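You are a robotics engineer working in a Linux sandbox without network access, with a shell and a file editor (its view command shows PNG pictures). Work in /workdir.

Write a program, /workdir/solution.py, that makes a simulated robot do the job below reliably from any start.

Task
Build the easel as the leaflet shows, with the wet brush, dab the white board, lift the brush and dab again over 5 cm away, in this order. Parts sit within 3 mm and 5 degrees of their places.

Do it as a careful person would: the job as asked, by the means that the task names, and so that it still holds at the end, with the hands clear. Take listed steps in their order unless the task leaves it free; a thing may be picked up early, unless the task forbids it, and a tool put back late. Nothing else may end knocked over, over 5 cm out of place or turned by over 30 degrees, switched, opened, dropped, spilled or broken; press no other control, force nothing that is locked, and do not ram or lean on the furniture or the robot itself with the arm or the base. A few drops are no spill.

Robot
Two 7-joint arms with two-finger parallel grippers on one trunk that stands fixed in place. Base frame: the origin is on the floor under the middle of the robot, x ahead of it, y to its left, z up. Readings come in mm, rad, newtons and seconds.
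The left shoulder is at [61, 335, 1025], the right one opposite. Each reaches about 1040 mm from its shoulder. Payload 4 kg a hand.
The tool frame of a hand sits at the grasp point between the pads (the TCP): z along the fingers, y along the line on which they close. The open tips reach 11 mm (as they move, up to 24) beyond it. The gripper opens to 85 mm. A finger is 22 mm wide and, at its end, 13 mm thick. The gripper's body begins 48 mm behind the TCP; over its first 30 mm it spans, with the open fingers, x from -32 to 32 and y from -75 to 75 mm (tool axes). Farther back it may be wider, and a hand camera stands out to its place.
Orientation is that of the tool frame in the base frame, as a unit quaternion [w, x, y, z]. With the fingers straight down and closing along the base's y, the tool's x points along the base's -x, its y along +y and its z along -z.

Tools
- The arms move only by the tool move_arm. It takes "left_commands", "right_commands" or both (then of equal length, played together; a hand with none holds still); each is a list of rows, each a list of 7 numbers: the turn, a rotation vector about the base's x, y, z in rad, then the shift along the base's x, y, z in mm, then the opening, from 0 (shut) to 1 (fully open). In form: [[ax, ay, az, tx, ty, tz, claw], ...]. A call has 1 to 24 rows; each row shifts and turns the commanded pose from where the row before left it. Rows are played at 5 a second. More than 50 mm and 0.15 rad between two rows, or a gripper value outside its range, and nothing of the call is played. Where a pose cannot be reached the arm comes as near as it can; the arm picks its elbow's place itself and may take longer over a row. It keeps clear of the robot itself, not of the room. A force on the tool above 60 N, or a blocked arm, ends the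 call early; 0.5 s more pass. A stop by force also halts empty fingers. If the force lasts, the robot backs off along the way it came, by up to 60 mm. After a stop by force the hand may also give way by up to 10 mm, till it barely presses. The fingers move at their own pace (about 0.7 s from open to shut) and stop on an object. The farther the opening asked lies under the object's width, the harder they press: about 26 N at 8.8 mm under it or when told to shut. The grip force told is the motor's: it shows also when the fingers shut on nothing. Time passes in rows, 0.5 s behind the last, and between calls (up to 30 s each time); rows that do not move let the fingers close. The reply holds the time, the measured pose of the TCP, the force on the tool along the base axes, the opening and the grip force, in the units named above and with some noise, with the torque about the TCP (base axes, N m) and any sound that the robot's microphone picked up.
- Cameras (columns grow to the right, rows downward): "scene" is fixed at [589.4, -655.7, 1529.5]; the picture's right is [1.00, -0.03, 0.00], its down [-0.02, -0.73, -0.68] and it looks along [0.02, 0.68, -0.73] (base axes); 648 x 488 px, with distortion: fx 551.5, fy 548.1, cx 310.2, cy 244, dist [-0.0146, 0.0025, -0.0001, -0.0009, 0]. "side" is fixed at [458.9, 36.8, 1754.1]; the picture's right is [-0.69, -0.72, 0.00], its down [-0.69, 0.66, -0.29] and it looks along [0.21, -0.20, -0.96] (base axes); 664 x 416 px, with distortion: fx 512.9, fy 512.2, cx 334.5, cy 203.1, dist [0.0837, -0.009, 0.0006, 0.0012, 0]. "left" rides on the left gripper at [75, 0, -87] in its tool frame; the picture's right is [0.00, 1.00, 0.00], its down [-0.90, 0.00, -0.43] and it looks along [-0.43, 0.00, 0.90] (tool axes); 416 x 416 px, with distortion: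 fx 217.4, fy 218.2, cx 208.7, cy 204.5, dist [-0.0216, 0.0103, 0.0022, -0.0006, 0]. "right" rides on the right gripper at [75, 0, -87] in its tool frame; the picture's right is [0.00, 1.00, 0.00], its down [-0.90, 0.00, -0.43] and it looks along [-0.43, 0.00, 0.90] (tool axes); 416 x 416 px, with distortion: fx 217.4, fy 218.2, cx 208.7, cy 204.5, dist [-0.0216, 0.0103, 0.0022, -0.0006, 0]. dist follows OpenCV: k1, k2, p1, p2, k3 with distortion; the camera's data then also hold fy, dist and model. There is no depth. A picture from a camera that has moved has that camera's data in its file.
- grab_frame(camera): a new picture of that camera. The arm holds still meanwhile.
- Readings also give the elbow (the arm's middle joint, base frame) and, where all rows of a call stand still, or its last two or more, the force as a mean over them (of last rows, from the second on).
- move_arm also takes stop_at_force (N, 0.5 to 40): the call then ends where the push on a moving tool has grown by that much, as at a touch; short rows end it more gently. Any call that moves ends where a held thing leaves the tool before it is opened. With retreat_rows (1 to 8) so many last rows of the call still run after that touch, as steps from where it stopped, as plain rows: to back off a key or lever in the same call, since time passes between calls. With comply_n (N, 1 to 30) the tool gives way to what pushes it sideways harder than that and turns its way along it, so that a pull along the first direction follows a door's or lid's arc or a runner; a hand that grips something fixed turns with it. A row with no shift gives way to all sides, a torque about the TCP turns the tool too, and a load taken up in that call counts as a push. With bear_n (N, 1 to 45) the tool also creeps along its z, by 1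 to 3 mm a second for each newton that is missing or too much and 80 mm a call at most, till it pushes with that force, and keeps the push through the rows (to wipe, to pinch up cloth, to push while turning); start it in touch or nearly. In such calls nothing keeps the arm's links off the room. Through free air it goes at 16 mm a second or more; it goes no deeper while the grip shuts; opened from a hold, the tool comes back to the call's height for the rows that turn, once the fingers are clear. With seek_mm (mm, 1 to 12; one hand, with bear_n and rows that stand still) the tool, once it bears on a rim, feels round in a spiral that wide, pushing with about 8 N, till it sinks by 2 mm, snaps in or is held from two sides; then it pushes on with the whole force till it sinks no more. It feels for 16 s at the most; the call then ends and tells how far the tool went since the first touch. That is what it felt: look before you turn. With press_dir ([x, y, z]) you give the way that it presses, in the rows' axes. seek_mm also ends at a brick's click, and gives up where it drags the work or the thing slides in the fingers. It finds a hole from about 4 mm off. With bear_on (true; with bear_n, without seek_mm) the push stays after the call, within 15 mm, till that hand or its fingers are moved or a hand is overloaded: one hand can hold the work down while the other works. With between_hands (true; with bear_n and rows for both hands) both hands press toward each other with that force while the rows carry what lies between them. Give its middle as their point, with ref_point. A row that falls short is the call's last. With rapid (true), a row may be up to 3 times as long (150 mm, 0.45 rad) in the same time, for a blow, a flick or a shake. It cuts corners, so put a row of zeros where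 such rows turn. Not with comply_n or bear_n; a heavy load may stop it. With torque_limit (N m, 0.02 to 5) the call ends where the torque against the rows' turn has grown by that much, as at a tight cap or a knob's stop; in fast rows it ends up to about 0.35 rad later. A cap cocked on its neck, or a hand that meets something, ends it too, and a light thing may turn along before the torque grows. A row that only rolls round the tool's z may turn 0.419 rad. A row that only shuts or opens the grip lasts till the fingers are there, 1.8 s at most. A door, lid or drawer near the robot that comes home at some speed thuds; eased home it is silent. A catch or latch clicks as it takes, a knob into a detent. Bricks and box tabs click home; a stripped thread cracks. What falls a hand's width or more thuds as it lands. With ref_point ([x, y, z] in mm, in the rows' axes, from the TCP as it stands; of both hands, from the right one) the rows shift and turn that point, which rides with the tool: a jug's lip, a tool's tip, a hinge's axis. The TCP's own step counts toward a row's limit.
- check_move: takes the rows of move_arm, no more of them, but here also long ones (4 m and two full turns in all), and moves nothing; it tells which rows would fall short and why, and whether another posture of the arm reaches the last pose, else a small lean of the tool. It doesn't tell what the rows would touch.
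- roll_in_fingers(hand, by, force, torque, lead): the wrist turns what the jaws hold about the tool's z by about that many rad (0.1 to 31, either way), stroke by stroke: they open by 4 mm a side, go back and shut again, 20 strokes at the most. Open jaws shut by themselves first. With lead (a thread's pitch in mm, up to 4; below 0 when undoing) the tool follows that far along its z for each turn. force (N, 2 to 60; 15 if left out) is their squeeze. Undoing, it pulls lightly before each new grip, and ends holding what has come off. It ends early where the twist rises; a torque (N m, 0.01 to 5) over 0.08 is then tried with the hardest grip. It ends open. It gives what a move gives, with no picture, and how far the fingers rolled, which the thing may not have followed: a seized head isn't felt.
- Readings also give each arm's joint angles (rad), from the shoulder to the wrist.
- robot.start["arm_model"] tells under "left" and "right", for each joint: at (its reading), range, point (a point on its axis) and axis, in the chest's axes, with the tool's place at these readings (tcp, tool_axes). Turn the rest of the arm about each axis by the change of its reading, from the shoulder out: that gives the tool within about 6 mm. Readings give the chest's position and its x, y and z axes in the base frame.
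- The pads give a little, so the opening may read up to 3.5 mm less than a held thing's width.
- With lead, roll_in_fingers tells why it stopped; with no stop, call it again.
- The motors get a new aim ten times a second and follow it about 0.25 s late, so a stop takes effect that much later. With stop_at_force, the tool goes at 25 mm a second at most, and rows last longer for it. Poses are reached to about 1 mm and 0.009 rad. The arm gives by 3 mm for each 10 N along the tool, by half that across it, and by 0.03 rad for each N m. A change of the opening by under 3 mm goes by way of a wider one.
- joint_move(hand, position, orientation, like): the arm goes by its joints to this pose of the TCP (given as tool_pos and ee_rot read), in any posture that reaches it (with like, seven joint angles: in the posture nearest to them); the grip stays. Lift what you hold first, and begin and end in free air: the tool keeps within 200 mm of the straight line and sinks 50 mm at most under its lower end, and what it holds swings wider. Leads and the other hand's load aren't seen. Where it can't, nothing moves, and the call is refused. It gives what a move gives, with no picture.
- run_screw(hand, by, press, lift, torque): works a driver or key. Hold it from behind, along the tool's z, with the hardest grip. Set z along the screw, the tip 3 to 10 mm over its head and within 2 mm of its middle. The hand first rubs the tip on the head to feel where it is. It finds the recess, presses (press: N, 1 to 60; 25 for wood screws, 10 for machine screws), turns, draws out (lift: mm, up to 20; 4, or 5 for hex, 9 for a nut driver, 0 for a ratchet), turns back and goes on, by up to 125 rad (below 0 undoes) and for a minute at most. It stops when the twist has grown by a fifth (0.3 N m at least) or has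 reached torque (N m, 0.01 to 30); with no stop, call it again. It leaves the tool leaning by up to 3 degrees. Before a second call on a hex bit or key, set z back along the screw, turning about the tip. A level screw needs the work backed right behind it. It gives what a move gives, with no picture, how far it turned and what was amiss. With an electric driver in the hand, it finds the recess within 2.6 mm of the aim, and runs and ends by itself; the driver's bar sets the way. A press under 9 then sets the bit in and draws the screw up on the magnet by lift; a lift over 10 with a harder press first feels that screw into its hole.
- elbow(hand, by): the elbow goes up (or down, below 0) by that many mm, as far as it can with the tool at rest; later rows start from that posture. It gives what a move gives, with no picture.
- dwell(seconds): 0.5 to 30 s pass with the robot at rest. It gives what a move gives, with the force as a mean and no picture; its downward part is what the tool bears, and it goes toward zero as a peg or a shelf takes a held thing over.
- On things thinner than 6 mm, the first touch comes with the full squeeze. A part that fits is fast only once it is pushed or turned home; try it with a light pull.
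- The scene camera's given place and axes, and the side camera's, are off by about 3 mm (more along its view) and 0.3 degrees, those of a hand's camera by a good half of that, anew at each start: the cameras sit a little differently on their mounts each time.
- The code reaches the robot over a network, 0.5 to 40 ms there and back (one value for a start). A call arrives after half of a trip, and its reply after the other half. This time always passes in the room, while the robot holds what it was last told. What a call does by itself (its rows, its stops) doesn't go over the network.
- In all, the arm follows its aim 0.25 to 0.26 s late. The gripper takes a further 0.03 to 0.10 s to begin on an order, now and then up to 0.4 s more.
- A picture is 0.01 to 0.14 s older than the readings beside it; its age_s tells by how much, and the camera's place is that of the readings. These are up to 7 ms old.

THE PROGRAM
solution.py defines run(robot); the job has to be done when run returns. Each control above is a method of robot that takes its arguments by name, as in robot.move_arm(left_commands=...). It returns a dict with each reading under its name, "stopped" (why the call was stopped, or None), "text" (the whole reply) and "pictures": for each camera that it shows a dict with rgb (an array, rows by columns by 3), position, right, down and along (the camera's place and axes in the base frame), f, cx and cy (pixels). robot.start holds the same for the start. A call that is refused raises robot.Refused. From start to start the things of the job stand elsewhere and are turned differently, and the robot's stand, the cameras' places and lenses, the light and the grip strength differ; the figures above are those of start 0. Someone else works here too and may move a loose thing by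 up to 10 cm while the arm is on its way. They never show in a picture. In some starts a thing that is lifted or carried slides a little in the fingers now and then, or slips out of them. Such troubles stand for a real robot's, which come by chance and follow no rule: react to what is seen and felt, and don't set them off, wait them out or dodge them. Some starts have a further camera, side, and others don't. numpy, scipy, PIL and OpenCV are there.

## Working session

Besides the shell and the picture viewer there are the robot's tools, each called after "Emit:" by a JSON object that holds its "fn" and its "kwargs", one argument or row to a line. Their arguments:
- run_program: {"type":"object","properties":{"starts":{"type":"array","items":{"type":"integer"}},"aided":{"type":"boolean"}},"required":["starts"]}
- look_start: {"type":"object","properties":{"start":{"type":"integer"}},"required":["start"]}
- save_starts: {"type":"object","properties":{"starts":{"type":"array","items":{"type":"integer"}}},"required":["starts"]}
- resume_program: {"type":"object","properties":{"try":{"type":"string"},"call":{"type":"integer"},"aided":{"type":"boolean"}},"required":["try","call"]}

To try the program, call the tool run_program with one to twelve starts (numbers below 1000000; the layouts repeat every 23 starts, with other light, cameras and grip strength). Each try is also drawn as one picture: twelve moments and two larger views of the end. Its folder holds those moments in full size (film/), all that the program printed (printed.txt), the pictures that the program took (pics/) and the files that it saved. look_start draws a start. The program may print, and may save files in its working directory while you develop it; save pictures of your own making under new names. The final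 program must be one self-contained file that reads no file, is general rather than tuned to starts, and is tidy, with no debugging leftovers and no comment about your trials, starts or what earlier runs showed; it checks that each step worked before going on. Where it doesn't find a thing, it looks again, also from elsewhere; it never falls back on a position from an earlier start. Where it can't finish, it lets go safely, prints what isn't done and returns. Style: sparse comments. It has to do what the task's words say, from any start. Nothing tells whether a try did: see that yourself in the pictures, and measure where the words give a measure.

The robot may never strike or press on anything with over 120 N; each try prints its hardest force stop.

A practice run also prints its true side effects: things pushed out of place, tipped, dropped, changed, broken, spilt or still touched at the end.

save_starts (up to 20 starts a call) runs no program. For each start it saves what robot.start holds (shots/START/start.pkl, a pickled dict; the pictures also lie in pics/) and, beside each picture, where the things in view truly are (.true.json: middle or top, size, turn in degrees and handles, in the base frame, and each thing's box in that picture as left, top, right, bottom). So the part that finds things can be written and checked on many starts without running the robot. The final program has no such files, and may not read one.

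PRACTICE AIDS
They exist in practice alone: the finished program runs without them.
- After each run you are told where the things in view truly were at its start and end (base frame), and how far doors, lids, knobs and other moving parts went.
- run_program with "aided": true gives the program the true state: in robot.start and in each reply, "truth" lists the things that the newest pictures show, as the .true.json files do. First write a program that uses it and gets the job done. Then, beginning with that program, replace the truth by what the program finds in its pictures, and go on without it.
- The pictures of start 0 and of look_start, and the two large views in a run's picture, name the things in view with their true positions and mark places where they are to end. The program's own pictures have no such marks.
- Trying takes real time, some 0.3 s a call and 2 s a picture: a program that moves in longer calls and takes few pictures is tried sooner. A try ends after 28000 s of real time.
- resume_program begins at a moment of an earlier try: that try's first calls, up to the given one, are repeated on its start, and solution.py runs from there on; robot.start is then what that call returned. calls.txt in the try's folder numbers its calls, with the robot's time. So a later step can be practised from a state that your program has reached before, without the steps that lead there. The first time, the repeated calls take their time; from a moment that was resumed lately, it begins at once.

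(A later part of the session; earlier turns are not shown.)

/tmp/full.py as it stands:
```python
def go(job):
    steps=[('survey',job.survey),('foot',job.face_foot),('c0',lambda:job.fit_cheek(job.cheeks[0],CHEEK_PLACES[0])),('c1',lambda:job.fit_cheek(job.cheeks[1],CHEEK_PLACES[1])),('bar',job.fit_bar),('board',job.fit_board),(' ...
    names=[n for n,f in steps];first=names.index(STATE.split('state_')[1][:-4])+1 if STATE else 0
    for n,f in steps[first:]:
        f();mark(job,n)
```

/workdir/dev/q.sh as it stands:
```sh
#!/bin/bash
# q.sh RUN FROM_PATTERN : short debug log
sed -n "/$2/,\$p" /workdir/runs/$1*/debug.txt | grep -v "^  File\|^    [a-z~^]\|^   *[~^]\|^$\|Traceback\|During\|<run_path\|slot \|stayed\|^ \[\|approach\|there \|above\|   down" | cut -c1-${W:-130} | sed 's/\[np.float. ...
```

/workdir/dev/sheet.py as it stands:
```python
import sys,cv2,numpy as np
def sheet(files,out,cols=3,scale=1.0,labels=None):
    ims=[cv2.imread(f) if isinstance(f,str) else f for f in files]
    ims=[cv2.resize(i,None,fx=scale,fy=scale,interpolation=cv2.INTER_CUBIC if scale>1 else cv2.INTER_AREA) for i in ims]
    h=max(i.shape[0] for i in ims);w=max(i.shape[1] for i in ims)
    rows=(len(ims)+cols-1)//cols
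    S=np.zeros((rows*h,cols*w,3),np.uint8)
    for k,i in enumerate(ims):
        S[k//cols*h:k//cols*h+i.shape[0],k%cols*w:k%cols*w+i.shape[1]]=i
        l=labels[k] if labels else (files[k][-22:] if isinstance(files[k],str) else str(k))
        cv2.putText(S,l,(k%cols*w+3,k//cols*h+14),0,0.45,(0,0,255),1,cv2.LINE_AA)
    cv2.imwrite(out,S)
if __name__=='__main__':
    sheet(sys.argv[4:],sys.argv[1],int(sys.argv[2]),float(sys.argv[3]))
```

```bash
cd /workdir; sed -n 1,330p src/h_hands.py
```

```text
    def azimuth(self, thing):
        """The direction of a thing's own y, in degrees."""
        return wrap(yaw_of(thing.T) + np.pi / 2) / DEG

    def group_of(self, thing):
        return next((group for group in self.groups if thing in group), None)

    def inspect(self, thing):
        """A picture from the arm on the thing's side."""
        if thing in self.cheeks and self.group_of(thing) is self.group_of(self.tray):
            self.left.opening = 85
            return [self.look_from(self.left, self.tray.at(-15, 0, 70), 250, self.azimuth(self.tray) - 40, 55)]
        middle = thing.at(thing.shape.centre)
        arm = self.left if middle[1] > 0 else self.right
        arm.opening, toward = 85, middle - arm.chain.shoulder
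        tall = middle[2] > self.world.table + 60
        view = self.look_from(arm, middle, 320 if tall else 280, np.arctan2(toward[1], toward[0]) / DEG, 45 if tall else 65)
        self.park(arm)
        return [view]

    def post(self, arm, thing, base):
        """Set the arm where it can watch the thing come to its place; the brush's rest needs no watcher."""
        if base is self.foot:
            aside, dip, reach = thing.way.watch
            spot = apply(base.T @ thing.place, (0, 70, 0) if thing is self.brush else 0.6 * thing.shape.centre + Z * 30)
            self.aim_camera(arm, spot, reach, self.azimuth(base) - aside * np.sign(arm.chain.shoulder[1]), dip)

    def face(self, arm, thing):
        """Turn the hand's camera on one face of the thing in the other hand."""
        middle, normal = thing.at(thing.shape.centre), thing.holder.T[:3, 1]
        toward = normal * np.sign(normal @ (middle - arm.chain.shoulder)) + 0.6 * unit(middle - arm.chain.shoulder)
        self.aim_camera(arm, middle, 330, np.arctan2(toward[1], toward[0]) / DEG, 40)

    def both_views(self):
        return [self.world.look(arm.side) for arm in self.world.arms]

    def settle_in_slot(self, thing, views):
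        """Fit a part that may lean either way in its slot."""
        start, best = thing.T, (-1, None)
        for lean in (0, -0.08, 0.08):
            thing.T = start @ turn(Y * lean, Z * 6)
            best = max(best, (fit([[thing]], views, IN_SLOT, reaches=(4, 3, 2)), thing.T), key=lambda pair: pair[0])
            if best[0] > 0.8:
                break
        thing.T = best[1]
        print("   slot", thing.name, round(best[0], 2), xyz(inv(start) @ thing.T))

    def measure_grip(self, thing, views):
        """Fit a held thing to the pictures; the farther it seems to have slid, the plainer that has to be."""
        start = thing.T
        best = 0, start
        for i, T in enumerate(slid_poses(thing, views)):
            thing.move(T)
            share = fit([[thing]], views, IN_HAND if thing.pinched() else FREE, reaches=(6, 4, 3, 2, 2))
            score = np.sum(thing.matches, 0) @ (1, -0.3) - 0.3 * min(thing.shape.apart(thing.T, start), 60) - 12 * (i > 0)
            if score > best[0]:
                best = score, thing.T
                if share > 0.75:
                    break
        thing.move(best[1])
        print("   load", thing.name, round(best[0]), i, round(share, 2), xyz(inv(start) @ thing.T))
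        return best[0] > 0

    def check_load(self, arm, views):
        if not self.measure_grip(arm.load, views) and not self.measure_grip(arm.load, views + self.world.overview()):
            raise Trouble(f"the {arm.load.name} is not seen in the fingers")

    def locate(self, thing):
        """Find a part that has come loose: back in its slot, or wherever else it has ended up."""
        world, spot = self.world, thing.at(thing.shape.centre)
        print("   locate", thing.name, spot)
        if self.group_of(thing):
            self.group_of(thing).remove(thing)
        for arm in world.arms:
            arm.opening = arm.opening if arm.clearance(arm.q) < 30 else 85
            self.park(arm)
        self.glance()
        views, (home, slot) = world.overview(), thing.home
        twins = [other for other in world.things if other.shape is thing.shape and other is not thing]
        for reach, azimuths in ((420, (0, 55)), (300, (-10, 60)), (450, (25,)), (280, (20, 70))):
            spot = np.array([max(spot[0], world.edge + 60), spot[1], world.table + 20])
            for arm in world.arms:
                for azimuth in azimuths:
                    with suppress(NoWay):
                        views.append(self.look_from(arm, spot, reach, -np.sign(arm.chain.shoulder[1]) * azimuth, 60))
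                arm.opening = 85
                self.park(arm)
            fit(self.groups, views, FLAT)
            best = -np.inf, 0, thing.T
            for thing.T in [home[0].T @ slot, thing.T] + fallen_poses(thing, views[-8:], world):
                share = fit([[thing]], views, FREE, reaches=(5, 4, 3, 2, 2))
                if all(distance(thing.T, other.T)[0] > 12 for other in twins):
                    best = max(best, (np.sum(thing.matches, 0) @ (1, -0.4), share, thing.T), key=lambda entry: entry[0])
                print("     try", round(share, 2), np.sum(thing.matches, 0).round(), thing.at(thing.shape.centre), thing.T[:3, 0], thing.T[:3, 2])
            _, share, thing.T = best
            moved = np.linalg.norm((thing.at(thing.shape.centre) - spot)[:2])
            spot = thing.at(thing.shape.centre)
            if share > (0.5 if moved < 60 else 0.75):
                offset, angle = distance(thing.T, home[0].T @ slot)
                if offset < 5 and angle < 7 * DEG:
                    home.append(thing)
                thing.lost = False
                return
        raise Trouble(f"the {thing.name} has fallen and was not found")

    # ------------------------------------------------------------ taking hold

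    def reach_for(self, thing, holds, base, places):
        """Bring an open hand before the thing, for the easiest hold that also serves at one of the places, if any are given."""
        group = self.group_of(thing) or [thing]
        options = list(itertools.product(holds, places or [None]))
        picks = np.array([thing.T @ turn(Z * hold.twist) @ inv(hold.grip) for hold, _ in options])
        puts = np.array([base.T @ place @ inv(hold.grip) for hold, place in options]) if places else picks
        lift = self.lift(thing)

        def check(i, q):
            hold, place = options[i]
            q = arm.passable(q, [picks[i] @ BACK, picks[i]], hold.opening, thing, thing.T)
            q = arm.passable(q, [picks[i], lift @ picks[i]], hold.span, thing, ignore=group[:1])
            if q is None or place is None:
                return q is not None
            if direct and arm.chain.follow(q, line(lift @ picks[i], lift @ puts[i], 35, 0.12)) is None:
                return False
            return arm.serves(q_put[i], thing, hold.grip, base.T @ place)

        plans = []
        for arm in self.world.arms:
            q_put, strain = arm.chain.solve(puts)
            across = np.sign(arm.chain.shoulder[1]) * (thing.T[1, 3] - base.T[1, 3]) < 0
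            costs = ([hold.cost for hold, _ in options] + strain + arm.chain.solve(picks)[1] + 0.7 * across
                     + 0.3 * np.linalg.norm(gap(picks, puts)[:, :3], axis=1))
            plans += [(costs.min() + more + 3 * (not direct), direct, arm, q_put, np.where(costs < costs.min() + more + 1, costs, np.inf))
                      for more, direct in ((0, True), (1.5, True), (3, True), (0.5, False), (3, False), (9, False))]
        for cost, direct, arm, q_put, costs in sorted(plans, key=lambda plan: plan[0]):
            if np.isinf(cost):
                break
            self.park(arm.other)
            arm.opening = max(hold.opening for (hold, _), cost in zip(options, costs) if np.isfinite(cost))
            with suppress(NoWay):
                i = arm.travel(picks @ BACK, costs, margin=8, check=check)
                hold, thing.place = options[i]
                print("   hold", thing.name, arm.side, i, round(costs[i], 1), hold.twist / DEG, hold.span, arm.q)
                arm.set_opening(hold.opening)
                return arm, hold
        raise NoWay(f"the {thing.name} is out of reach")

    def lift(self, thing):
        return shift(thing.T[:3, 2] * thing.way.lift if self.group_of(thing) else Z * 45)

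    def shut_on(self, arm, thing, hold):
        """Go in and shut the fingers on the thing; if that fails, come out again."""
        goal = thing.T @ turn(Z * hold.twist) @ inv(hold.grip)
        arm.move(goal @ BACK @ shift(Z * 15))
        blocked = arm.move(goal, stop_at_force=5)
        if hold.press and not blocked:
            arm.move(goal @ shift(Z * hold.press), step=1, stop_at_force=2)
        print("   approach", blocked, xyz(inv(goal) @ arm.T), arm.force)
        if not blocked:
            arm.set_opening(0)
            print("   width", arm.width, arm.force)
            if abs(arm.width - hold.span) < 2 + 0.1 * hold.span:
                return True
            arm.set_opening(hold.opening)
        arm.move(goal @ BACK)
        return False

    def still_there(self, thing, views):
        group = self.group_of(thing)
        if group and not self.stayed(group, views):
            return False
        share = fit([[thing]], views, FREE / 4, reaches=(3, 2, 2))
        print("   there", thing.name, round(share, 2), np.sum(thing.matches, 0).round())
        thing.lost = share < 0.3 and np.sum(thing.matches, 0)[1] > 40
        return not thing.lost

    def take(self, thing, base, places):
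        """Pick the thing up from where it is."""
        self.glance()
        for _ in range(5):
            if thing.lost:
                self.locate(thing)
            group = self.group_of(thing)
            thing.home = thing.home or (group, inv(group[0].T) @ thing.T)
            views = self.inspect(thing)
            if not self.still_there(thing, views):
                continue
            if thing is self.board:
                thing.T = min((thing.T @ turn(axis * np.pi, thing.shape.centre) for axis in (0 * X, X, Y, Z)),
                              key=lambda T: -T[2, 2] - T[0, 0])
            try:
                arm, hold = self.reach_for(thing, [hold for hold in thing.way.holds() if group is thing.home[0] or not hold.twist], base, places)
            except NoWay:
                arm, hold = self.reach_for(thing, thing.way.other_holds(), base, None)
            if thing.place is not None:
                with suppress(NoWay):
                    self.post(arm.other, thing, base)
            views.append(self.world.look(arm.side))
            if not group or self.stayed(group, views[-1:]):
                fit([[thing]], views, FREE / 4, reaches=(3, 2, 2))
                if self.shut_on(arm, thing, hold):
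                    break
        else:
            raise Trouble(f"the {thing.name} could not be picked up")
        lift = self.lift(thing)
        if group:
            carry(group, thing.T @ turn(Z * hold.twist) @ inv(thing.T) @ group[0].T)
            group.remove(thing)
        arm.take_up(thing, hold.grip)
        blocked = arm.move(lift @ arm.aim, stop_at_force=15)
        print("   lifted", blocked, arm.width, arm.force)
        if blocked:
            thing.lost = True
            self.let_go(arm)
            raise Trouble(f"the {thing.name} is stuck")
        self.make_up_for_sag(arm)

    def make_up_for_sag(self, arm, views=None):
        """See whether the held thing has slid down in the fingers, and raise the hand by as much."""
        thing = arm.load
        heights = apply(thing.T, thing.shape.corners)[:, 2]
        self.check_load(arm, views or self.both_views() + self.world.overview())
        sag = heights.min() - apply(thing.T, thing.shape.corners)[:, 2].min()
        if sag > 8:
            arm.move(shift(Z * sag) @ arm.aim, stop_at_force=15)

    def hand_over(self, thing, base, places):
        """Pass the thing to the other hand, in a hold that serves at its place if there is one."""
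        world, giver, taker = self.world, thing.holder, thing.holder.other
        theirs = hand_balls(giver.width + 12)

        def has_room(hold):
            ours = hand_balls(hold.opening)
            apart = cdist(apply(inv(hold.grip), ours[:, :3]), apply(inv(thing.grip), theirs[:, :3]))
            return (apart - ours[:, 3:] - theirs[:, 3]).min() > 8

        def merit(hold):
            q, strain = taker.chain.solve([base.T @ place @ inv(hold.grip) for place in places])
            costs = [s for place, p, s in zip(places, q, strain) if s < 10 and taker.serves(p, thing, hold.grip, base.T @ place)]
            return hold.cost + min(costs, default=20)

        def check(i, q):
            pick = spots[i] @ inv(hold.grip)
            if taker.passable(q_take[i], [pick, pick @ BACK], hold.opening, thing, spots[i]) is None:
                return False
            (these, radii), (those, sizes) = giver.chain.balls(q, theirs), taker.chain.balls(q_take[i], hand_balls(hold.opening))
            return (cdist(these, those) - radii[:, None] - sizes).min() > 6

        self.park(taker)
        middles = lattice(world.edge + np.array([70, 170]), (-180, -60, 60, 180), world.table + np.array([130, 250]))
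        spots = np.array([pose(middles[i % len(middles)], R) @ shift(-thing.shape.centre)
                          for i, R in enumerate(Rotation.random(900, random_state=0).as_matrix())])
        holds = [hold for hold in thing.way.holds() + thing.way.other_holds() if not hold.twist and not hold.press and has_room(hold)]
        for hold in sorted(holds, key=merit)[:6]:
            q_take, strain = taker.chain.solve(spots @ inv(hold.grip))
            with suppress(NoWay):
                giver.travel(spots @ inv(thing.grip), strain + (spots[:, 2, 3] - world.table) / 200, margin=20, check=check)
                print("   hand over", merit(hold), thing.T, giver.q)
                taker.opening = hold.opening
                for back in (BACK @ BACK, BACK):
                    taker.travel([thing.T @ inv(hold.grip) @ back], margin=3)
                    self.check_load(giver, self.both_views())
                if self.shut_on(taker, thing, hold):
                    opening = giver.width + 12
                    taker.take_up(giver.unload(), hold.grip)
                    giver.set_opening(opening)
                    giver.move(giver.aim @ BACK)
                    self.park(giver)
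                    return
            self.park(taker)
        raise Trouble(f"the {thing.name} cannot be passed to the other hand")

    def get(self, thing, base, places):
        """End up holding the thing so that it can be brought to one of the places on the base."""
        if not thing.holder:
            self.take(thing, base, places)
            if thing.place is not None:
                return
        for _ in range(3):
            arm = thing.holder
            q, strain = arm.chain.solve([base.T @ place @ inv(thing.grip) for place in places])
            for i in np.argsort(strain):
                if thing.pinched() and strain[i] < 5 and arm.serves(q[i], thing, thing.grip, base.T @ places[i]):
                    thing.place = places[i]
                    return
            self.hand_over(thing, base, places)
        raise Trouble(f"no hold on the {thing.name} serves")

    def let_go(self, arm):
        arm.unload()
        arm.set_opening(arm.width + (11 if arm.width < 8 else 15))
        arm.move(arm.aim @ BACK)

    # ------------------------------------------------------------ putting in place

    def bring(self, thing, base, goals, costs, ends):
        """Carry the thing to one of the goals, from which it can go on to its end, and have the other hand watch."""
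        arm = thing.holder
        back = inv(thing.grip)
        for last in (False, True):
            try:
                i = arm.travel(goals @ back, costs, 0 if last else 3, lambda i, q: arm.chain.follow(q, [ends[i] @ back]) is not None)
                break
            except NoWay:
                if last:
                    raise
                self.park(arm.other)
        self.post(arm.other, thing, base)
        return i

    def misplacement(self, thing, base):
        """How the thing is turned (degrees) and its middle shifted from its place, in its own axes."""
        middle = shift(thing.shape.centre)
        return gap(middle, inv(base.T @ thing.place) @ thing.T @ middle) / np.repeat([DEG, 1], 3)

    def seat(self, thing, group):
        """Lower the held thing into its place on the first of the group, and let go once it is seen to be there."""
        arm, base, way = thing.holder, group[0], thing.way

        def above(x, y, height, entry=way.entry):
            return base.T @ shift(x, y, 0) @ entry @ thing.place @ shift(Z * height)

        def lower(goal, step, force):
            return arm.move(goal @ inv(thing.grip), step=step, stop_at_force=force)

        def height():
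            return apply(inv(base.T @ thing.place), thing.T[:3, 3])[2]

        def views():
            return self.both_views() if base is self.foot else self.world.overview() + [self.world.look(arm.side)]
```

```bash
cd /workdir; sed -n 331,620p src/h_hands.py; cat dev/final.py; cat dev/full.py; cat dev/mk.sh
```

```text
        hover, planned = None, thing.grip
        for x, y in [(0, 0)] * 4 + way.misses * 2:
            if thing.has_slid(planned):
                self.get(thing, base, [thing.place])
                arm, hover, planned = thing.holder, None, thing.grip
            if hover is None:
                hovers = np.array([above(*hover) for hover in way.hovers])
                hover = hovers[self.bring(thing, base, hovers, np.arange(len(hovers)), [above(0, 0, 0)] * len(hovers))]
            seen = views()
            if not self.stayed(group, seen):
                hover = None
                continue
            self.make_up_for_sag(arm, seen)
            if thing.has_slid(planned):
                continue
            if not lower(above(x, y, way.depth + 5), 5, 5):
                print("   above", self.misplacement(thing, base))
                lower(above(x, y, -3), 2, way.force)
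                print("   down", self.misplacement(thing, base), arm.force)
                if thing is self.bar and height() < 14:
                    self.draw_bar_in(arm, height, above(0, 0, 0, np.eye(4)) @ inv(thing.grip))
                if thing in self.cheeks and height() < 3.5:
                    arm.move(shift(-Z * 8) @ arm.aim, step=1, stop_at_force=12)
                if height() < 3.5:
                    self.check_load(arm, views())
                    print("   seated", self.misplacement(thing, base), arm.force)
                    if (np.abs(self.misplacement(thing, base)) < way.slack).all():
                        break
            rise = max(way.depth + 5 - height(), 8)
            arm.move(shift(base.T[:3, :3] @ thing.place[:3, 2] * rise) @ arm.aim, step=4, comply_n=1.5)
            if not thing.has_slid(planned):
                lower(hover, 10, 10)
        else:
            raise Trouble(f"the {thing.name} does not go into its place")
        self.let_go(arm)
        thing.T = base.T @ thing.place
        group.append(thing)
        return views()

    def draw_bar_in(self, arm, height, upright):
        """Draw the bar lightly forward over the cheeks till it drops into their slots, and press it home.

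        Drawn the other way, it would tip them.
        """
        forward = -self.foot.T[:3, 1]
        for _ in range(6):
            if height() < 8.3 or arm.force @ forward < -5:
                break
            arm.play([shift(forward * 0.4 * k) @ arm.aim for k in (1, 2, 3, 4)], settle=0, bear_n=3, press_dir=[0, 0, -1])
            print("   draw", xyz(inv(self.foot.T) @ self.bar.T), arm.force)
        if height() < 8.3:
            goal = turn(gap(arm.aim, upright)[:3], self.bar.at(0, 0, 10)) @ arm.aim
            arm.play(line(arm.aim, goal, 1, 0.02), settle=6, bear_n=7, comply_n=1.5, press_dir=[0, 0, -1])
            print("   pressed", xyz(inv(self.foot.T) @ self.bar.T), arm.force)

    def sits_well(self, thing, base, views):
        """Whether the pictures show the thing at its place; if they do not, its pose is what they show."""
        share = fit([[thing]], views, FREE / 2, reaches=(4, 3, 2, 2))
        off = np.abs(self.misplacement(thing, base))
        print("   verify", thing.name, round(share, 2), np.sum(thing.matches, 0).round(), self.misplacement(thing, base))
        limits = (8, 180, 8, 8, 20, 8) if thing is self.brush else (4, 4, 4, 2.8, 2.3, 3.2)
        if share > 0.35 and (off < limits).all():
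            thing.T = base.T @ thing.place
            return True
        return False

    def install(self, thing, base, places):
        """Bring the thing from wherever it is to one of the places on the base."""
        group = self.group_of(base)
        self.get(thing, base, places)
        arm = thing.holder
        views = self.seat(thing, group)
        self.stayed(group, views)
        if not self.sits_well(thing, base, views):
            for each in (arm.other, arm):
                self.park(each)
            thing.T = base.T @ thing.place
            if not self.sits_well(thing, base, self.inspect(thing) + self.world.overview() + views):
                raise Trouble(f"the {thing.name} is not in its place")

    # ------------------------------------------------------------ turning the foot

    def face_foot(self):
        """Slide the foot round between both hands till its front faces the robot."""
        world = self.world
        for stroke in range(12):
            self.glance()
            keep_off = [(self.bar.at(-68, 0, 0), 96, 40), (self.bar.at(68, 0, 0), 96, 40), (self.brush.at(0, 0, 0), 165, 12)]
            path = foot_path(world, self.foot, keep_off, 5 + stroke)
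            if len(path) == 1:
                return
            for steps, presses in strokes(world, self.foot, path)[:40:3]:
                with suppress(NoWay):
                    self.slide(path[:steps + 1], presses)
                    break
            else:
                break
            self.stayed(self.easel, self.inspect(self.foot) + world.overview())
            print("   foot", steps, len(path) - 1, xyz(self.foot.T), xyz(inv(path[steps]) @ self.foot.T))
        raise Trouble("the foot could not be turned to face the robot")

    def slide(self, path, presses):
        foot, arms = self.foot, self.world.arms
        for arm, press in zip(arms, presses):
            arm.opening = 0
            arm.travel([shift(Z * 40) @ foot.T @ press], margin=6, check=lambda i, q: arm.chain.follow(q, path @ press) is not None)
        if self.stayed(self.easel, [self.world.look(arm.side) for arm in arms]):
            if not any(arm.move(foot.T @ press, step=5, stop_at_force=8) for arm, press in zip(arms, presses)):
                self.squeeze([path[0]] * 6)
                places = [path[0]] + [T for A, B in zip(path, path[1:]) for T in line(A, B, 6, 0.05)]
                for i in range(0, len(places) - 1, 24):
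                    if not self.squeeze(places[i:i + 25]):
                        break
                self.part_hands()
            for arm in arms:
                arm.move(shift(Z * 40) @ arm.T)
        for arm in arms:
            arm.opening = 85
            self.park(arm)

    def squeeze(self, places):
        """Carry the foot through the poses, pressed between the hands; says whether that went through."""
        foot, right, places = self.foot, self.right, np.array(places)
        rows, before = np.c_[gap(places[:-1], places[1:]), np.zeros(len(places) - 1)].tolist(), right.T
        reply = right.call("move_arm", left_commands=rows, right_commands=rows, between_hands=True, bear_n=18,
                           ref_point=(foot.at(0, 0, 29) - right.T[:3, 3]).tolist())
        self.left.aim = self.left.T
        print("   squeeze", reply["stopped"], self.left.force, right.force)
        if np.any(rows):
            moved = right.T @ inv(before) @ foot.T
            foot.T = flat(*moved[:2, 3], self.world.table, yaw_of(moved))
        return not reply["stopped"] and distance(foot.T, places[-1])[0] < 15

    def part_hands(self):
        """Ease the hands apart till neither presses on the foot."""
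        left, right = self.world.arms
        out = unit((left.T - right.T)[:3, 3] * (1, 1, 0))
        for _ in range(12):
            free = max(abs(arm.force @ out) for arm in (left, right)) < 2
            rows = [[[0, 0, 0, *step, 0], [0] * 7] for step in (4 * out, -4 * out)]
            left.call("move_arm", left_commands=rows[0], right_commands=rows[1])
            right.aim = right.T
            print("   part", left.force, right.force, np.linalg.norm((left.T - right.T)[:3, 3]).round(1))
            if free:
                return
        raise Trouble("the hands do not come off the foot")

    # ------------------------------------------------------------ painting

    def dab(self):
        """Touch the board with the brush, well away from any earlier mark, till a mark shows there."""
        brush, foot = self.brush, self.foot
        across = self.marks[0][1] + 70 if self.marks else -35
        angles = lattice((0, 15, -15, 30, -30), (10, 25, -5))

        def poses(off):
            return np.array([foot.T @ dab_pose(across, off, *pair) for pair in angles])

        depths, planned = [1.5, 3, 4.5, 6.5], None
        for _ in range(8):
            if planned is None or brush.has_slid(planned):
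                self.get(brush, foot, [dab_pose(0, 20, *pair) for pair in ((0, 10), (25, 10), (-25, 10), (0, -5))])
                arm, planned = brush.holder, brush.grip
            i = self.bring(brush, foot, poses(30), np.abs(angles - (0, 10)).sum(1) / 30, poses(-5))
            views = self.both_views()
            if not self.stayed(self.easel, views):
                continue
            self.check_load(arm, views)
            if brush.has_slid(planned):
                continue
            arm.move(poses(6)[i] @ inv(brush.grip))
            # The board gives way at a touch too light to feel, so the brush goes in by measure.
            arm.move(poses(-depths.pop(0))[i] @ inv(brush.grip), step=1, stop_at_force=2)
            print("   dab", apply(inv(self.board.T), brush.at(0, TIP, 0)), arm.force)
            arm.move(poses(40)[i] @ inv(brush.grip))
            mark = self.paint_mark(self.world.look(arm.other.side), across)
            print("   mark", mark)
            if mark is not None and all(np.linalg.norm(mark - other) > 55 for other in self.marks):
                self.marks.append(mark)
                return
            if not depths:
                break
        raise Trouble("the brush leaves no mark on the board")

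    def paint_mark(self, view, across):
        """Where on the board's face a blue mark shows near that spot, if one does."""
        steps = np.arange(-12, 12.1, 0.5)
        spots = lattice(-2.3, across + steps, DAB_HEIGHT + steps)
        points = apply(self.foot.T @ BOARD_PLACE, spots)
        seen = np.isinf(view.depth(points - view.T[:3, 3], [self.brush])) & (sample(view.free, view.project(points)) > 0.9)
        r, _, b = sample(view.rgb, view.project(points)).T
        cool = (b - r) / (b + r + 0.05)
        paint = seen & (r < 0.85 * np.median(r)) & (cool > np.median(cool) + 0.04)
        print("   paint", seen.mean().round(2), paint.sum(), np.median(cool).round(2), cool[seen].max(initial=0).round(2))
        return spots[paint].mean(0) if paint.sum() >= 8 else None

    # ------------------------------------------------------------ the whole job

    def check_easel(self):
        """Draw the hands back and see that every part still sits at its place."""
        views = []
        for arm in self.world.arms:
            self.park(arm)
        for arm in self.world.arms:
            side = np.sign(arm.chain.shoulder[1])
            views.append(self.look_from(arm, self.foot.at(0, 0, 90), 300, self.azimuth(self.foot) - 65 * side, 45))
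            self.park(arm)
        self.stayed(self.easel, views)
        amiss = [part.name for part in self.easel[1:] if not self.sits_well(part, self.foot, views)]
        if amiss:
            print(f"Not done: the {' and the '.join(amiss)} did not stay in place.")

    def steps(self):
        fit_to_foot = partial(self.install, base=self.foot)
        return [("find the things", self.survey),
                ("turn the foot to face the robot", self.face_foot),
                ("fit the first cheek", partial(fit_to_foot, self.cheeks[0], places=CHEEK_PLACES[:1])),
                ("fit the second cheek", partial(fit_to_foot, self.cheeks[1], places=CHEEK_PLACES[1:])),
                ("fit the cross bar", partial(fit_to_foot, self.bar, places=BAR_PLACES)),
                ("set the board on the easel", partial(fit_to_foot, self.board, places=[BOARD_PLACE])),
                ("dab the board", self.dab),
                ("dab the board again", self.dab),
                ("put the brush back", partial(self.install, self.brush, self.rest, [BRUSH_PLACE])),
                ("check the easel", self.check_easel)]

    def take_stock(self, trouble):
        """After a mishap, get the hands free and see how the held thing sits."""
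        if isinstance(trouble, Slipped):
            arm, thing = trouble.arm, trouble.thing
            thing.T = shift(Z * (self.world.table + 60 - thing.at(thing.shape.centre)[2])) @ thing.T
            arm.set_opening(20)
            arm.move(arm.aim @ BACK, stop_at_force=8)
        for arm in sorted(self.world.arms, key=lambda arm: bool(arm.load)):
            if arm.load:
                with suppress(NoWay):
                    self.face(arm.other, arm.load)
                self.make_up_for_sag(arm)
            if isinstance(trouble, NoWay):
                arm.unwind()
            if not arm.load:
                self.park(arm)
        self.glance()

    def attempt(self, step):
        """Carry out a step; after a mishap, begin it again from where things are."""
        mishap = None
        for _ in range(6):
            try:
                if mishap:
                    self.take_stock(mishap)
                return step()
            except Exception as trouble:
                print(f"Setback: {trouble}.")
                print("   ", _tb.format_exc())
                mishap = trouble
        raise mishap

    def stand_down(self):
        """Set down what is held, in its holder if that can be done, and draw the hands back."""
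        for arm in self.world.arms:
            with suppress(Trouble, self.world.robot.Refused):
                if arm.load:
                    home, arm.load.place = arm.load.home
                    self.seat(arm.load, home)
            with suppress(Trouble, self.world.robot.Refused):
                if arm.load:
                    drop = apply(arm.load.T, arm.load.shape.corners)[:, 2].min() - self.world.table
                    arm.move(shift(-Z * (drop + 3)) @ arm.aim, step=5, stop_at_force=4)
                    self.let_go(arm)
                self.park(arm)


def run(robot):
    job = Job(robot)
    steps = job.steps()
    for done, (_, step) in enumerate(steps):
        try:
            job.attempt(step)
        except Exception as trouble:
            job.stand_down()
            print(f"Stopped, as {trouble}. Not done: {'; '.join(name for name, _ in steps[done:])}.")
            return
# build the tidy program: python dev/final.py [out]
import glob,re,sys,subprocess
src=''.join(open(f).read() for f in sorted(glob.glob('/workdir/src/*.py')))
keep=[l for l in src.split('\n') if not re.match(r'\s*print\("   ',l) and '.debug.append' not in l]
text=re.sub(r'\n{4,}','\n\n\n','\n'.join(keep)).rstrip()+'\n'
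out=sys.argv[1] if len(sys.argv)>1 else '/workdir/solution.py'
open(out,'w').write(text)
compile(text,out,'exec')
print(subprocess.run([sys.executable,'/workdir/dev/lint.py',out],capture_output=True,text=True).stdout,len(text.split('\n')),'lines')
NAMES='survey foot c0 c1 bar board d0 d1 back check'.split()
def go(job):
    for n,(_,f) in zip(NAMES,job.steps()):
        job.attempt(f);mark(job,n)
#!/bin/bash
# mk.sh script [state call]
cd /workdir; (cat src/*.py dev/harness.py $1; echo "STATE,CALL='$2',${3:-0}") > solution.py; python -m pyflakes solution.py 2>/dev/null | grep -v "imported but unused\|redefinition"; python -m py_compile solution.py
```

```bash
cd /workdir; cat dev/off.py; cat dev/harness.py; cat dev/carry.py; T=2 N=60 dev/q.sh 041_start41 "== bar"; ls runs/041_start41
```

```text
# offline harness: rebuild Views from a run's log.pkl
import sys,pickle,glob,time,os
sys.path.insert(0,'/workdir/dev')
from sheet import sheet
open('/tmp/all.py','w').write(''.join(open(f).read() for f in sorted(glob.glob('/workdir/src/*.py'))));exec(compile(open('/tmp/all.py').read(),'/tmp/all.py','exec'))
np.set_printoptions(precision=2,suppress=True,linewidth=200)
class R0:
    def __init__(s,start): s.start=start
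if 'World' not in globals():
  class World:
    def __init__(s,robot):
        s.things=[];s.table=740.
        s.arms=[Arm(robot,k,s) for k in ('left','right')];s.arms[0].other,s.arms[1].other=s.arms[::-1]
        s.cameras={'left':Camera(.2,2),'right':Camera(.2,2),'scene':Camera(.3,3),'side':Camera(.3,3)}
def replay(run):
    run=glob.glob(f'/workdir/runs/{run}*')[0]
    log=pickle.load(open(run+'/log.pkl','rb'));w=World(R0(log[0][2]));V=[];truth={}
    for i,(n,k,r) in enumerate(log):
        if 'left_tool_pos' in r:
            for a in w.arms: a.read(r)
        for t in r.get('truth',[]): truth[(t['name'],tuple(t['centre']))]=t
        if n in('grab_frame','start'):
            for c,p in r['pictures'].items():
                if n=='start' and c in('left','right'): continue
                v=View(p,w.cameras[c],w);v.name=c;v.i=i;v.raw=p['rgb'];V.append(v)
    T={}
    for (n,c),t in truth.items(): T.setdefault(n,[]).append(t)
    return w,V,T,log
def P(t,z,d=0): return flat(*t['centre'][:2],z,(t['yaw']+d)*DEG)
def xyz(T): return np.r_[T[:3,3],yaw_of(T)/DEG,rotvec(turn(-Z*yaw_of(T))[:3,:3]@T[:3,:3])[:2]/DEG]
def draw(v,things,k=4,pad=12,reach=2,others=None,size=None):
    pts=np.vstack([v.project(apply(v.place(t),t.shape.corners)) for t in things]);h,w=v.raw.shape[:2]
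    a=np.clip(pts.min(0)-pad,0,(w-8,h-8)).astype(int);b=np.clip(pts.max(0)+pad,a+8,(w,h)).astype(int)
    if size: k=size/max(b-a)
    im=cv2.resize(v.raw[a[1]:b[1],a[0]:b[0],::-1],None,fx=k,fy=k,interpolation=cv2.INTER_CUBIC)
    for t in things:
        p,g,o,s,pl=v.edges(t,reach);s=s/pl
        if not len(p): continue
        u=v.project(p);n=unit(v.project(p+unit(g)*.1)-u)
        for ui,ni,oi,si in zip(u,n,o,s):
            q=((ui-a+.5)*k-.5)*16;cv2.circle(im,tuple(int(x) for x in q),20,(0,200,0) if si>.3 and abs(oi)<1 else (0,0,255),-1,cv2.LINE_AA,4)
    return im
def rect(v,T,ax,xr,yr,res,off=0,step=10):
    import geo
    xs=np.arange(xr[0],xr[1],res);ys=np.arange(yr[1],yr[0],-res);E=np.eye(3)
    Pn=xs[None,:,None]*E[ax[0]]+ys[:,None,None]*E[ax[1]]+off*E[3-ax[0]-ax[1]]
    uv=v.project(apply(T,Pn)).astype(np.float32)
    return geo.grid(cv2.remap(v.raw,uv[...,0],uv[...,1],cv2.INTER_CUBIC),xr,yr,res,step)[...,::-1].copy()
import json
def loadview(f,w):
    p=json.load(open(f[:-4]+'.json'));p['rgb']=cv2.imread(f)[...,::-1].copy();n=f[:-4].split('_')[-1]
    arms,w.arms=w.arms,[];v=View(p,w.cameras[n],w);w.arms=arms;v.name=n;v.raw=p['rgb'];return v
def cal(run):
    w,V,T,log=replay(run);foot=Thing('foot',FOOT,P(T['easel foot'][-1],740));H=[v for v in V if v.name in('left','right')]
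    fit([[foot]],H,np.array([.001,.001,.1,10,10,3]),[w.cameras['left'],w.cameras['right']]);w.things.append(foot)
    return w,H,T,foot
World.debug=[]
def groups(z=740):
    mk=lambda n,s,x,h:Thing(n,s,shift(x,0,z+h))
    return [[mk('foot',FOOT,0,0)],[mk('tray',TRAY,0,0),mk('c0',CHEEK,-42,6),mk('c1',CHEEK,0,6),mk('bar',BAR,42,9)],[mk('block',BLOCK,0,0),mk('board',BOARD,0,6)],[mk('rest',REST,0,0),mk('brush',BRUSH,0,28)]]
def hmap(w):
    im=cv2.applyColorMap(np.uint8(np.clip(w.heights*1.3+40*(w.heights>0),0,255)),cv2.COLORMAP_JET);im[w.heights==0]=255;im=cv2.resize(im,None,fx=4,fy=4,interpolation=0)
    for t in w.things:
        p=cv2.convexHull(np.int32(((apply(t.T,t.shape.corners)-w.origin)[:,[1,0]]/CELL+.5)*4));cv2.polylines(im,[p],True,(0,0,0),1)
    e=int(((w.edge-w.origin[0])/CELL+.5)*4);im[e]=0
    return im[::-1,::-1].copy()
def layout(s):
    import geo
    T=geo.truth(s)
    for o in (s+23,):
        if os.path.exists(f'/workdir/shots/{o}'):
            for k,v in geo.truth(o).items(): T.setdefault(k,v)
    G=groups();carry(G[0],P(T['easel foot'][0],740))
    b=T['cross bar'][0] if 'cross bar' in T else None
    c=T['easel cheek'];yaw=c[0]['yaw'];c=max(c,key=lambda t:-t['centre'][1]);
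    if len(T['easel cheek'])<2 and b: carry(G[1],P(b,740,-90)@shift(-42,0,0))
    else: carry(G[1],P(c,740)@shift(0,-1,0))
    carry(G[2],P(T['white board'][0],740,90));carry(G[3],P(T["wet brush"][0],740,-90))
    return G,T
def loadjob(f):
    "state pickle -> job (no robot)"
    g=globals()
    if '_U' not in g: exec(open('/workdir/dev/harness.py').read().split('def mark')[0].replace('def print(','def _dprint('),g)
    return undump(glob.glob('/workdir/runs/'+f)[0])
def rerun(job,run,lo=0,hi=9999,names=None):
    "views of a run's log, made with the job's world"
    log=pickle.load(open(glob.glob(f'/workdir/runs/{run}*')[0]+'/log.pkl','rb'));w=job.world;V=[]
    for i,(n,k,r) in enumerate(log):
        if i>hi: break
        if 'left_tool_pos' in r:
            for a in w.arms: a.read(r)
        if n=='grab_frame' and i>=lo:
            for c,p in r['pictures'].items():
                if names and c not in names: continue
                v=View(p,w.cameras[c],w);v.name=c;v.i=i;v.raw=p['rgb'];V.append(v)
    return V,log

import pickle as _pk, time as _time, os as _os, glob as _glob, traceback as _tb
np.set_printoptions(precision=2,suppress=True,linewidth=200)
World.debug=[]
import builtins as _b
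def print(*a,**k):
    with open('debug.txt','a') as f: _b.print(*a,file=f,**k)
class Spy:
    def __init__(s,r): s.r=r;s.start=r.start;s.Refused=r.Refused;s.log=[('start',{},r.start)];s.n=0;s.t=0
    def __getattr__(s,n):
        if n.startswith('__'): raise AttributeError(n)
        def f(**k):
            s.n+=1;r=getattr(s.r,n)(**k);s.log.append((n,k,r));s.t=r.get('t',s.t);return r
        return f
def xyz(T): return np.r_[T[:3,3],yaw_of(T)/DEG,rotvec(turn(-Z*yaw_of(T))[:3,:3]@T[:3,:3])[:2]/DEG]
_spy=None
_KINDS=dict(FOOT=FOOT,CHEEK=CHEEK,BAR=BAR,BOARD=BOARD,TRAY=TRAY,BLOCK=BLOCK,BRUSH=BRUSH,REST=REST,CHEEK_WAY=CHEEK_WAY,BAR_WAY=BAR_WAY,BOARD_WAY=BOARD_WAY,BRUSH_WAY=BRUSH_WAY)
class _P(_pk.Pickler):
    def persistent_id(s,o):
        if o is _spy: return 'robot'
        if isinstance(o,type) and globals().get(o.__name__) is o and o.__module__==Job.__module__: return 'c:'+o.__name__
        for k,v in _KINDS.items():
            if o is v: return 'c:'+k
    def reducer_override(s,o):
        if type(o).__module__==Job.__module__ and not isinstance(o,type) and hasattr(o,'__dict__') and not callable(o): return object.__new__,(type(o),),o.__dict__
        return NotImplemented
class _U(_pk.Unpickler):
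    def persistent_load(s,p): return _spy if p=='robot' else globals()[p[2:]]
def dump(o,name):
    with open(name+'.pkl','wb') as f: _P(f).dump(o)
Thing.lost=False
def undump(f): return _U(open(f,"rb")).load()
def mark(job,name):
    dump(job,'state_'+name);print(f'== {name} call {_spy.n} t {_spy.t:.0f} cpu {_time.process_time():.0f}',World.debug[:] or '');World.debug.clear()
def tr(name):
    for e in _spy.log[::-1]:
        t=[(t['centre'],t['yaw'],t['tilt']) for t in e[2].get('truth',[]) if t['name']==name]
        if t: return t
_look=World.look
_views=[]
def _keep(s,name):
    v=_look(s,name);v.name=name;v.i=_spy.n;v.raw=_spy.log[-1][2]['pictures'][name]['rgb'];return v
World.look=_keep
def run(robot):
    global _spy
    _spy=Spy(robot)
    try:
        if STATE:
            job=undump(_glob.glob('/workdir/runs/'+STATE)[0]);_spy.n=CALL
            if 'left_tool_pos' in robot.start:
                for a in job.world.arms: a.read(robot.start);a.aim=getattr(a,'aim',a.T)
        else: job=Job(_spy)
        go(job)
    except Exception as e: print(_tb.format_exc());_b.print('FAIL',repr(e),'>'.join(f.name for f in _tb.extract_tb(e.__traceback__)[2:]))
    finally:
        _pk.dump(_spy.log,open('log.pkl','wb'));mark(job,'end')
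_snaps=[]
_check_load=Job.check_load
def _snap_load(s,arm,views,*a,**k):
    w=s.world;all_=[s.foot,s.tray,*s.cheeks,s.bar,s.block,s.board,s.rest,s.brush]
    rec=dict(n=_spy.n,side=arm.side,thing=all_.index(arm.load),T=[t.T for t in all_],grip=arm.load.grip,views=[(v.i,v.name) for v in views],args=a,
             cams={n:(c.error,c.table_colour) for n,c in w.cameras.items()},table=w.table,edge=w.edge,lost=[t.lost for t in all_])
    r=_check_load(s,arm,views,*a,**k);rec['out']=arm.load.T;_snaps.append(rec);_pk.dump(_snaps,open('snaps.pkl','wb'));return r
Job.check_load=_snap_load
# the board's carry in each layout: height, tilt, lever
exec(open('/workdir/dev/fake.py').read());quiet(())
for s in map(int,sys.argv[1:]):
    job=fake_job(s);w=job.world;t0=time.time();out=[]
    for a in w.arms: job.park(a)
    job.face_foot()
    for t,p in zip(job.cheeks+[job.bar],CHEEK_PLACES+BAR_PLACES[:1]): job.group_of(t).remove(t);t.T=job.foot.T@p;job.easel.append(t)
    ra=Arm.run_along
    def spy(a,path):
        if a.load:
            P=np.array(path)@a.load.grip;c=(P@np.r_[a.load.shape.centre,1])[:,:3];pad=(np.array(path)@(0,0,14,1))[:,:3]
            lever=np.abs(np.sum(np.cross(c-pad,Z)*np.array(path)[:,:3,1],1))
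            out.append(f'{a.side} rows {len(path)} z {c[:,2].max():.0f} x {c[:,0].min():.0f} tilt {np.arccos(P[:,2,2].min())/DEG:.0f} lever {lever.max():.0f} hold {apply(inv(a.load.grip),(0,0,0)).round()} twist {(yaw_of(job.block.T)-y0)/DEG:.0f} q {a.q}')
        return ra(a,path)
    Arm.run_along=spy;y0=yaw_of(job.block.T)
    try: job.install(job.board,job.foot,[BOARD_PLACE])
    except Trouble as e: out.append(f'FAIL {e}')
    Arm.run_along=ra
    print(s,job.board.home and job.block.T[:2,3].round(),round(y0/DEG),*out,flush=True)
== bar call 259 t 523 cpu 121 
   hold board right 159 3.8 -14.0 4 [-0.59  1.19 -1.38  0.71 -2.42 -1.33  0.87]
   width 3.9 [-1.5  0.4  0.5]
   lifted None 3.9 [ 0.1  0.5 -1.1]
   load board 211 0.72 [-0.42 -2.82  1.39 -0.26 -0.82 -0.05]
   load board 0 0.11 [ 0. -0.  0. -0.  0.  0.]
   load board 0 0.09 [ 0.  0.  0. -0.  0.  0.]
   load board 7 0.09 [ 1.9  12.86  0.33  0.13  2.29 -0.16]
   load board 0 0.05 [ 0.  0.  0.  0.  0. -0.]
   load board 0 0.04 [ 0.  0. -0.  0.  0.  0.]
   load board 0 0.08 [-0. -0.  0. -0.  0. -0.]
   seated [-0.65  0.14 -0.02 -3.06 -2.34  2.64] [ 0.6 -1.2 -0.6]
   load board 0 0.07 [-0. -0.  0.  0. -0.  0.]
   load board 21 0.04 [-0.16 -2.62 -1.76  0.08 -0.11 -0.06]
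   load board 0 0.04 [ 0.  0.  0. -0. -0. -0.]
   load board 0 0.04 [ 0.  0.  0. -0. -0. -0.]
   seated [-0.55  0.2   0.1  -2.56 -2.41  3.44] [ 1.1 -1.4  0.4]
   load board 20 0.05 [-0.01 -3.33  0.34  0.08 -0.44 -0.  ]
   load board 14 0.05 [-0.02 -3.78  2.61  0.19 -0.2  -0.18]
Setback: the board does not go into its place.
   load board 53 0.35 [  0.12  -1.63 -15.82   0.06   0.8   -0.07]
   load board 20 0.21 [-0.02 -3.1   1.41 -0.04 -0.88  0.06]
   load board 20 0.22 [-0.09 -4.96 -2.03 -0.05 -0.7   0.  ]
   load board 0 0.16 [ 2.01 42.42 11.61 -0.64 11.2  -0.32]
   load board 0 0.05 [ 0.  0. -0.  0.  0.  0.]
   load board 0 0.05 [ 0.  0.  0.  0. -0. -0.]
   seated [-0.06 -0.07  0.22 -1.11  0.03 -3.43] [ 0.6 -0.3 -0.7]
   with overview 0.54
   verify board 0.06 [ 21. 326.] [-0.85 -0.2  -0.06 -0.23 -0.26  2.22]
   verify board 0.18 [150. 855.] [ 0.81 -0.37 -0.91 -0.62 -2.47 -1.44]
Setback: the board is not in its place.
   with overview 0.51
   locate board [566.31 -34.79 886.27]
     try 0.07 [ 34. 477.] [ 845.55 -279.3   848.16] [ 0.82 -0.58 -0.01] [0.01 0.01 1.  ]
     try 0.17 [153. 899.] [565.3  -35.84 886.78] [ 0.96 -0.05 -0.26] [ 0.26 -0.01  0.97]
   hold board right 11 0.5 0.0 4 [ 0.38  0.96  0.23  0.6  -0.17  1.88 -1.69]
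   width 3.6 [ 1.2 -0.4  0.2]
   lifted None 3.6 [-0.5  0.5 -0.7]
   load board 261 0.89 [ 0.28 -2.04  0.09  0.04 -0.35 -0.22]
   with overview 0.64
   load board 90 0.91 [-0.28  1.58  0.43 -0.21  0.18 -0.02]
   with overview 0.65
   load board 89 0.91 [ 0.22 -0.51  0.02  0.15 -0.09  0.08]
   with overview 0.65
   load board 87 0.9 [ 0.09  0.31  0.21  0.06  0.09 -0.01]
   with overview 0.64
   load board 88 0.91 [-0.08  0.03 -0.2  -0.06 -0.04 -0.05]
   with overview 0.65
   load board 84 0.88 [-0.06 -0.02  0.14 -0.02  0.01  0.03]
   with overview 0.65
   load board 82 0.86 [ 0.15 -0.34 -0.09  0.09 -0.08  0.02]
   with overview 0.66
   load board 88 0.9 [-0.16  0.43 -0.19 -0.12  0.06 -0.03]
   with overview 0.65
   load board 88 0.91 [0.13 0.08 0.36 0.08 0.01 0.03]
   with overview 0.65
   load board 88 0.91 [-0.13 -0.1  -0.27 -0.09 -0.05 -0.04]
   with overview 0.65
   load board 89 0.91 [ 0.05 -0.05  0.09  0.06  0.09  0.04]
Setback: the board does not go into its place.
calls.txt
debug.txt
film
film.png
log.pkl
pics
printed.txt
snaps.pkl
solution.py
state_bar.pkl
state_c0.pkl
state_c1.pkl
state_end.pkl
state_foot.pkl
state_survey.pkl
```

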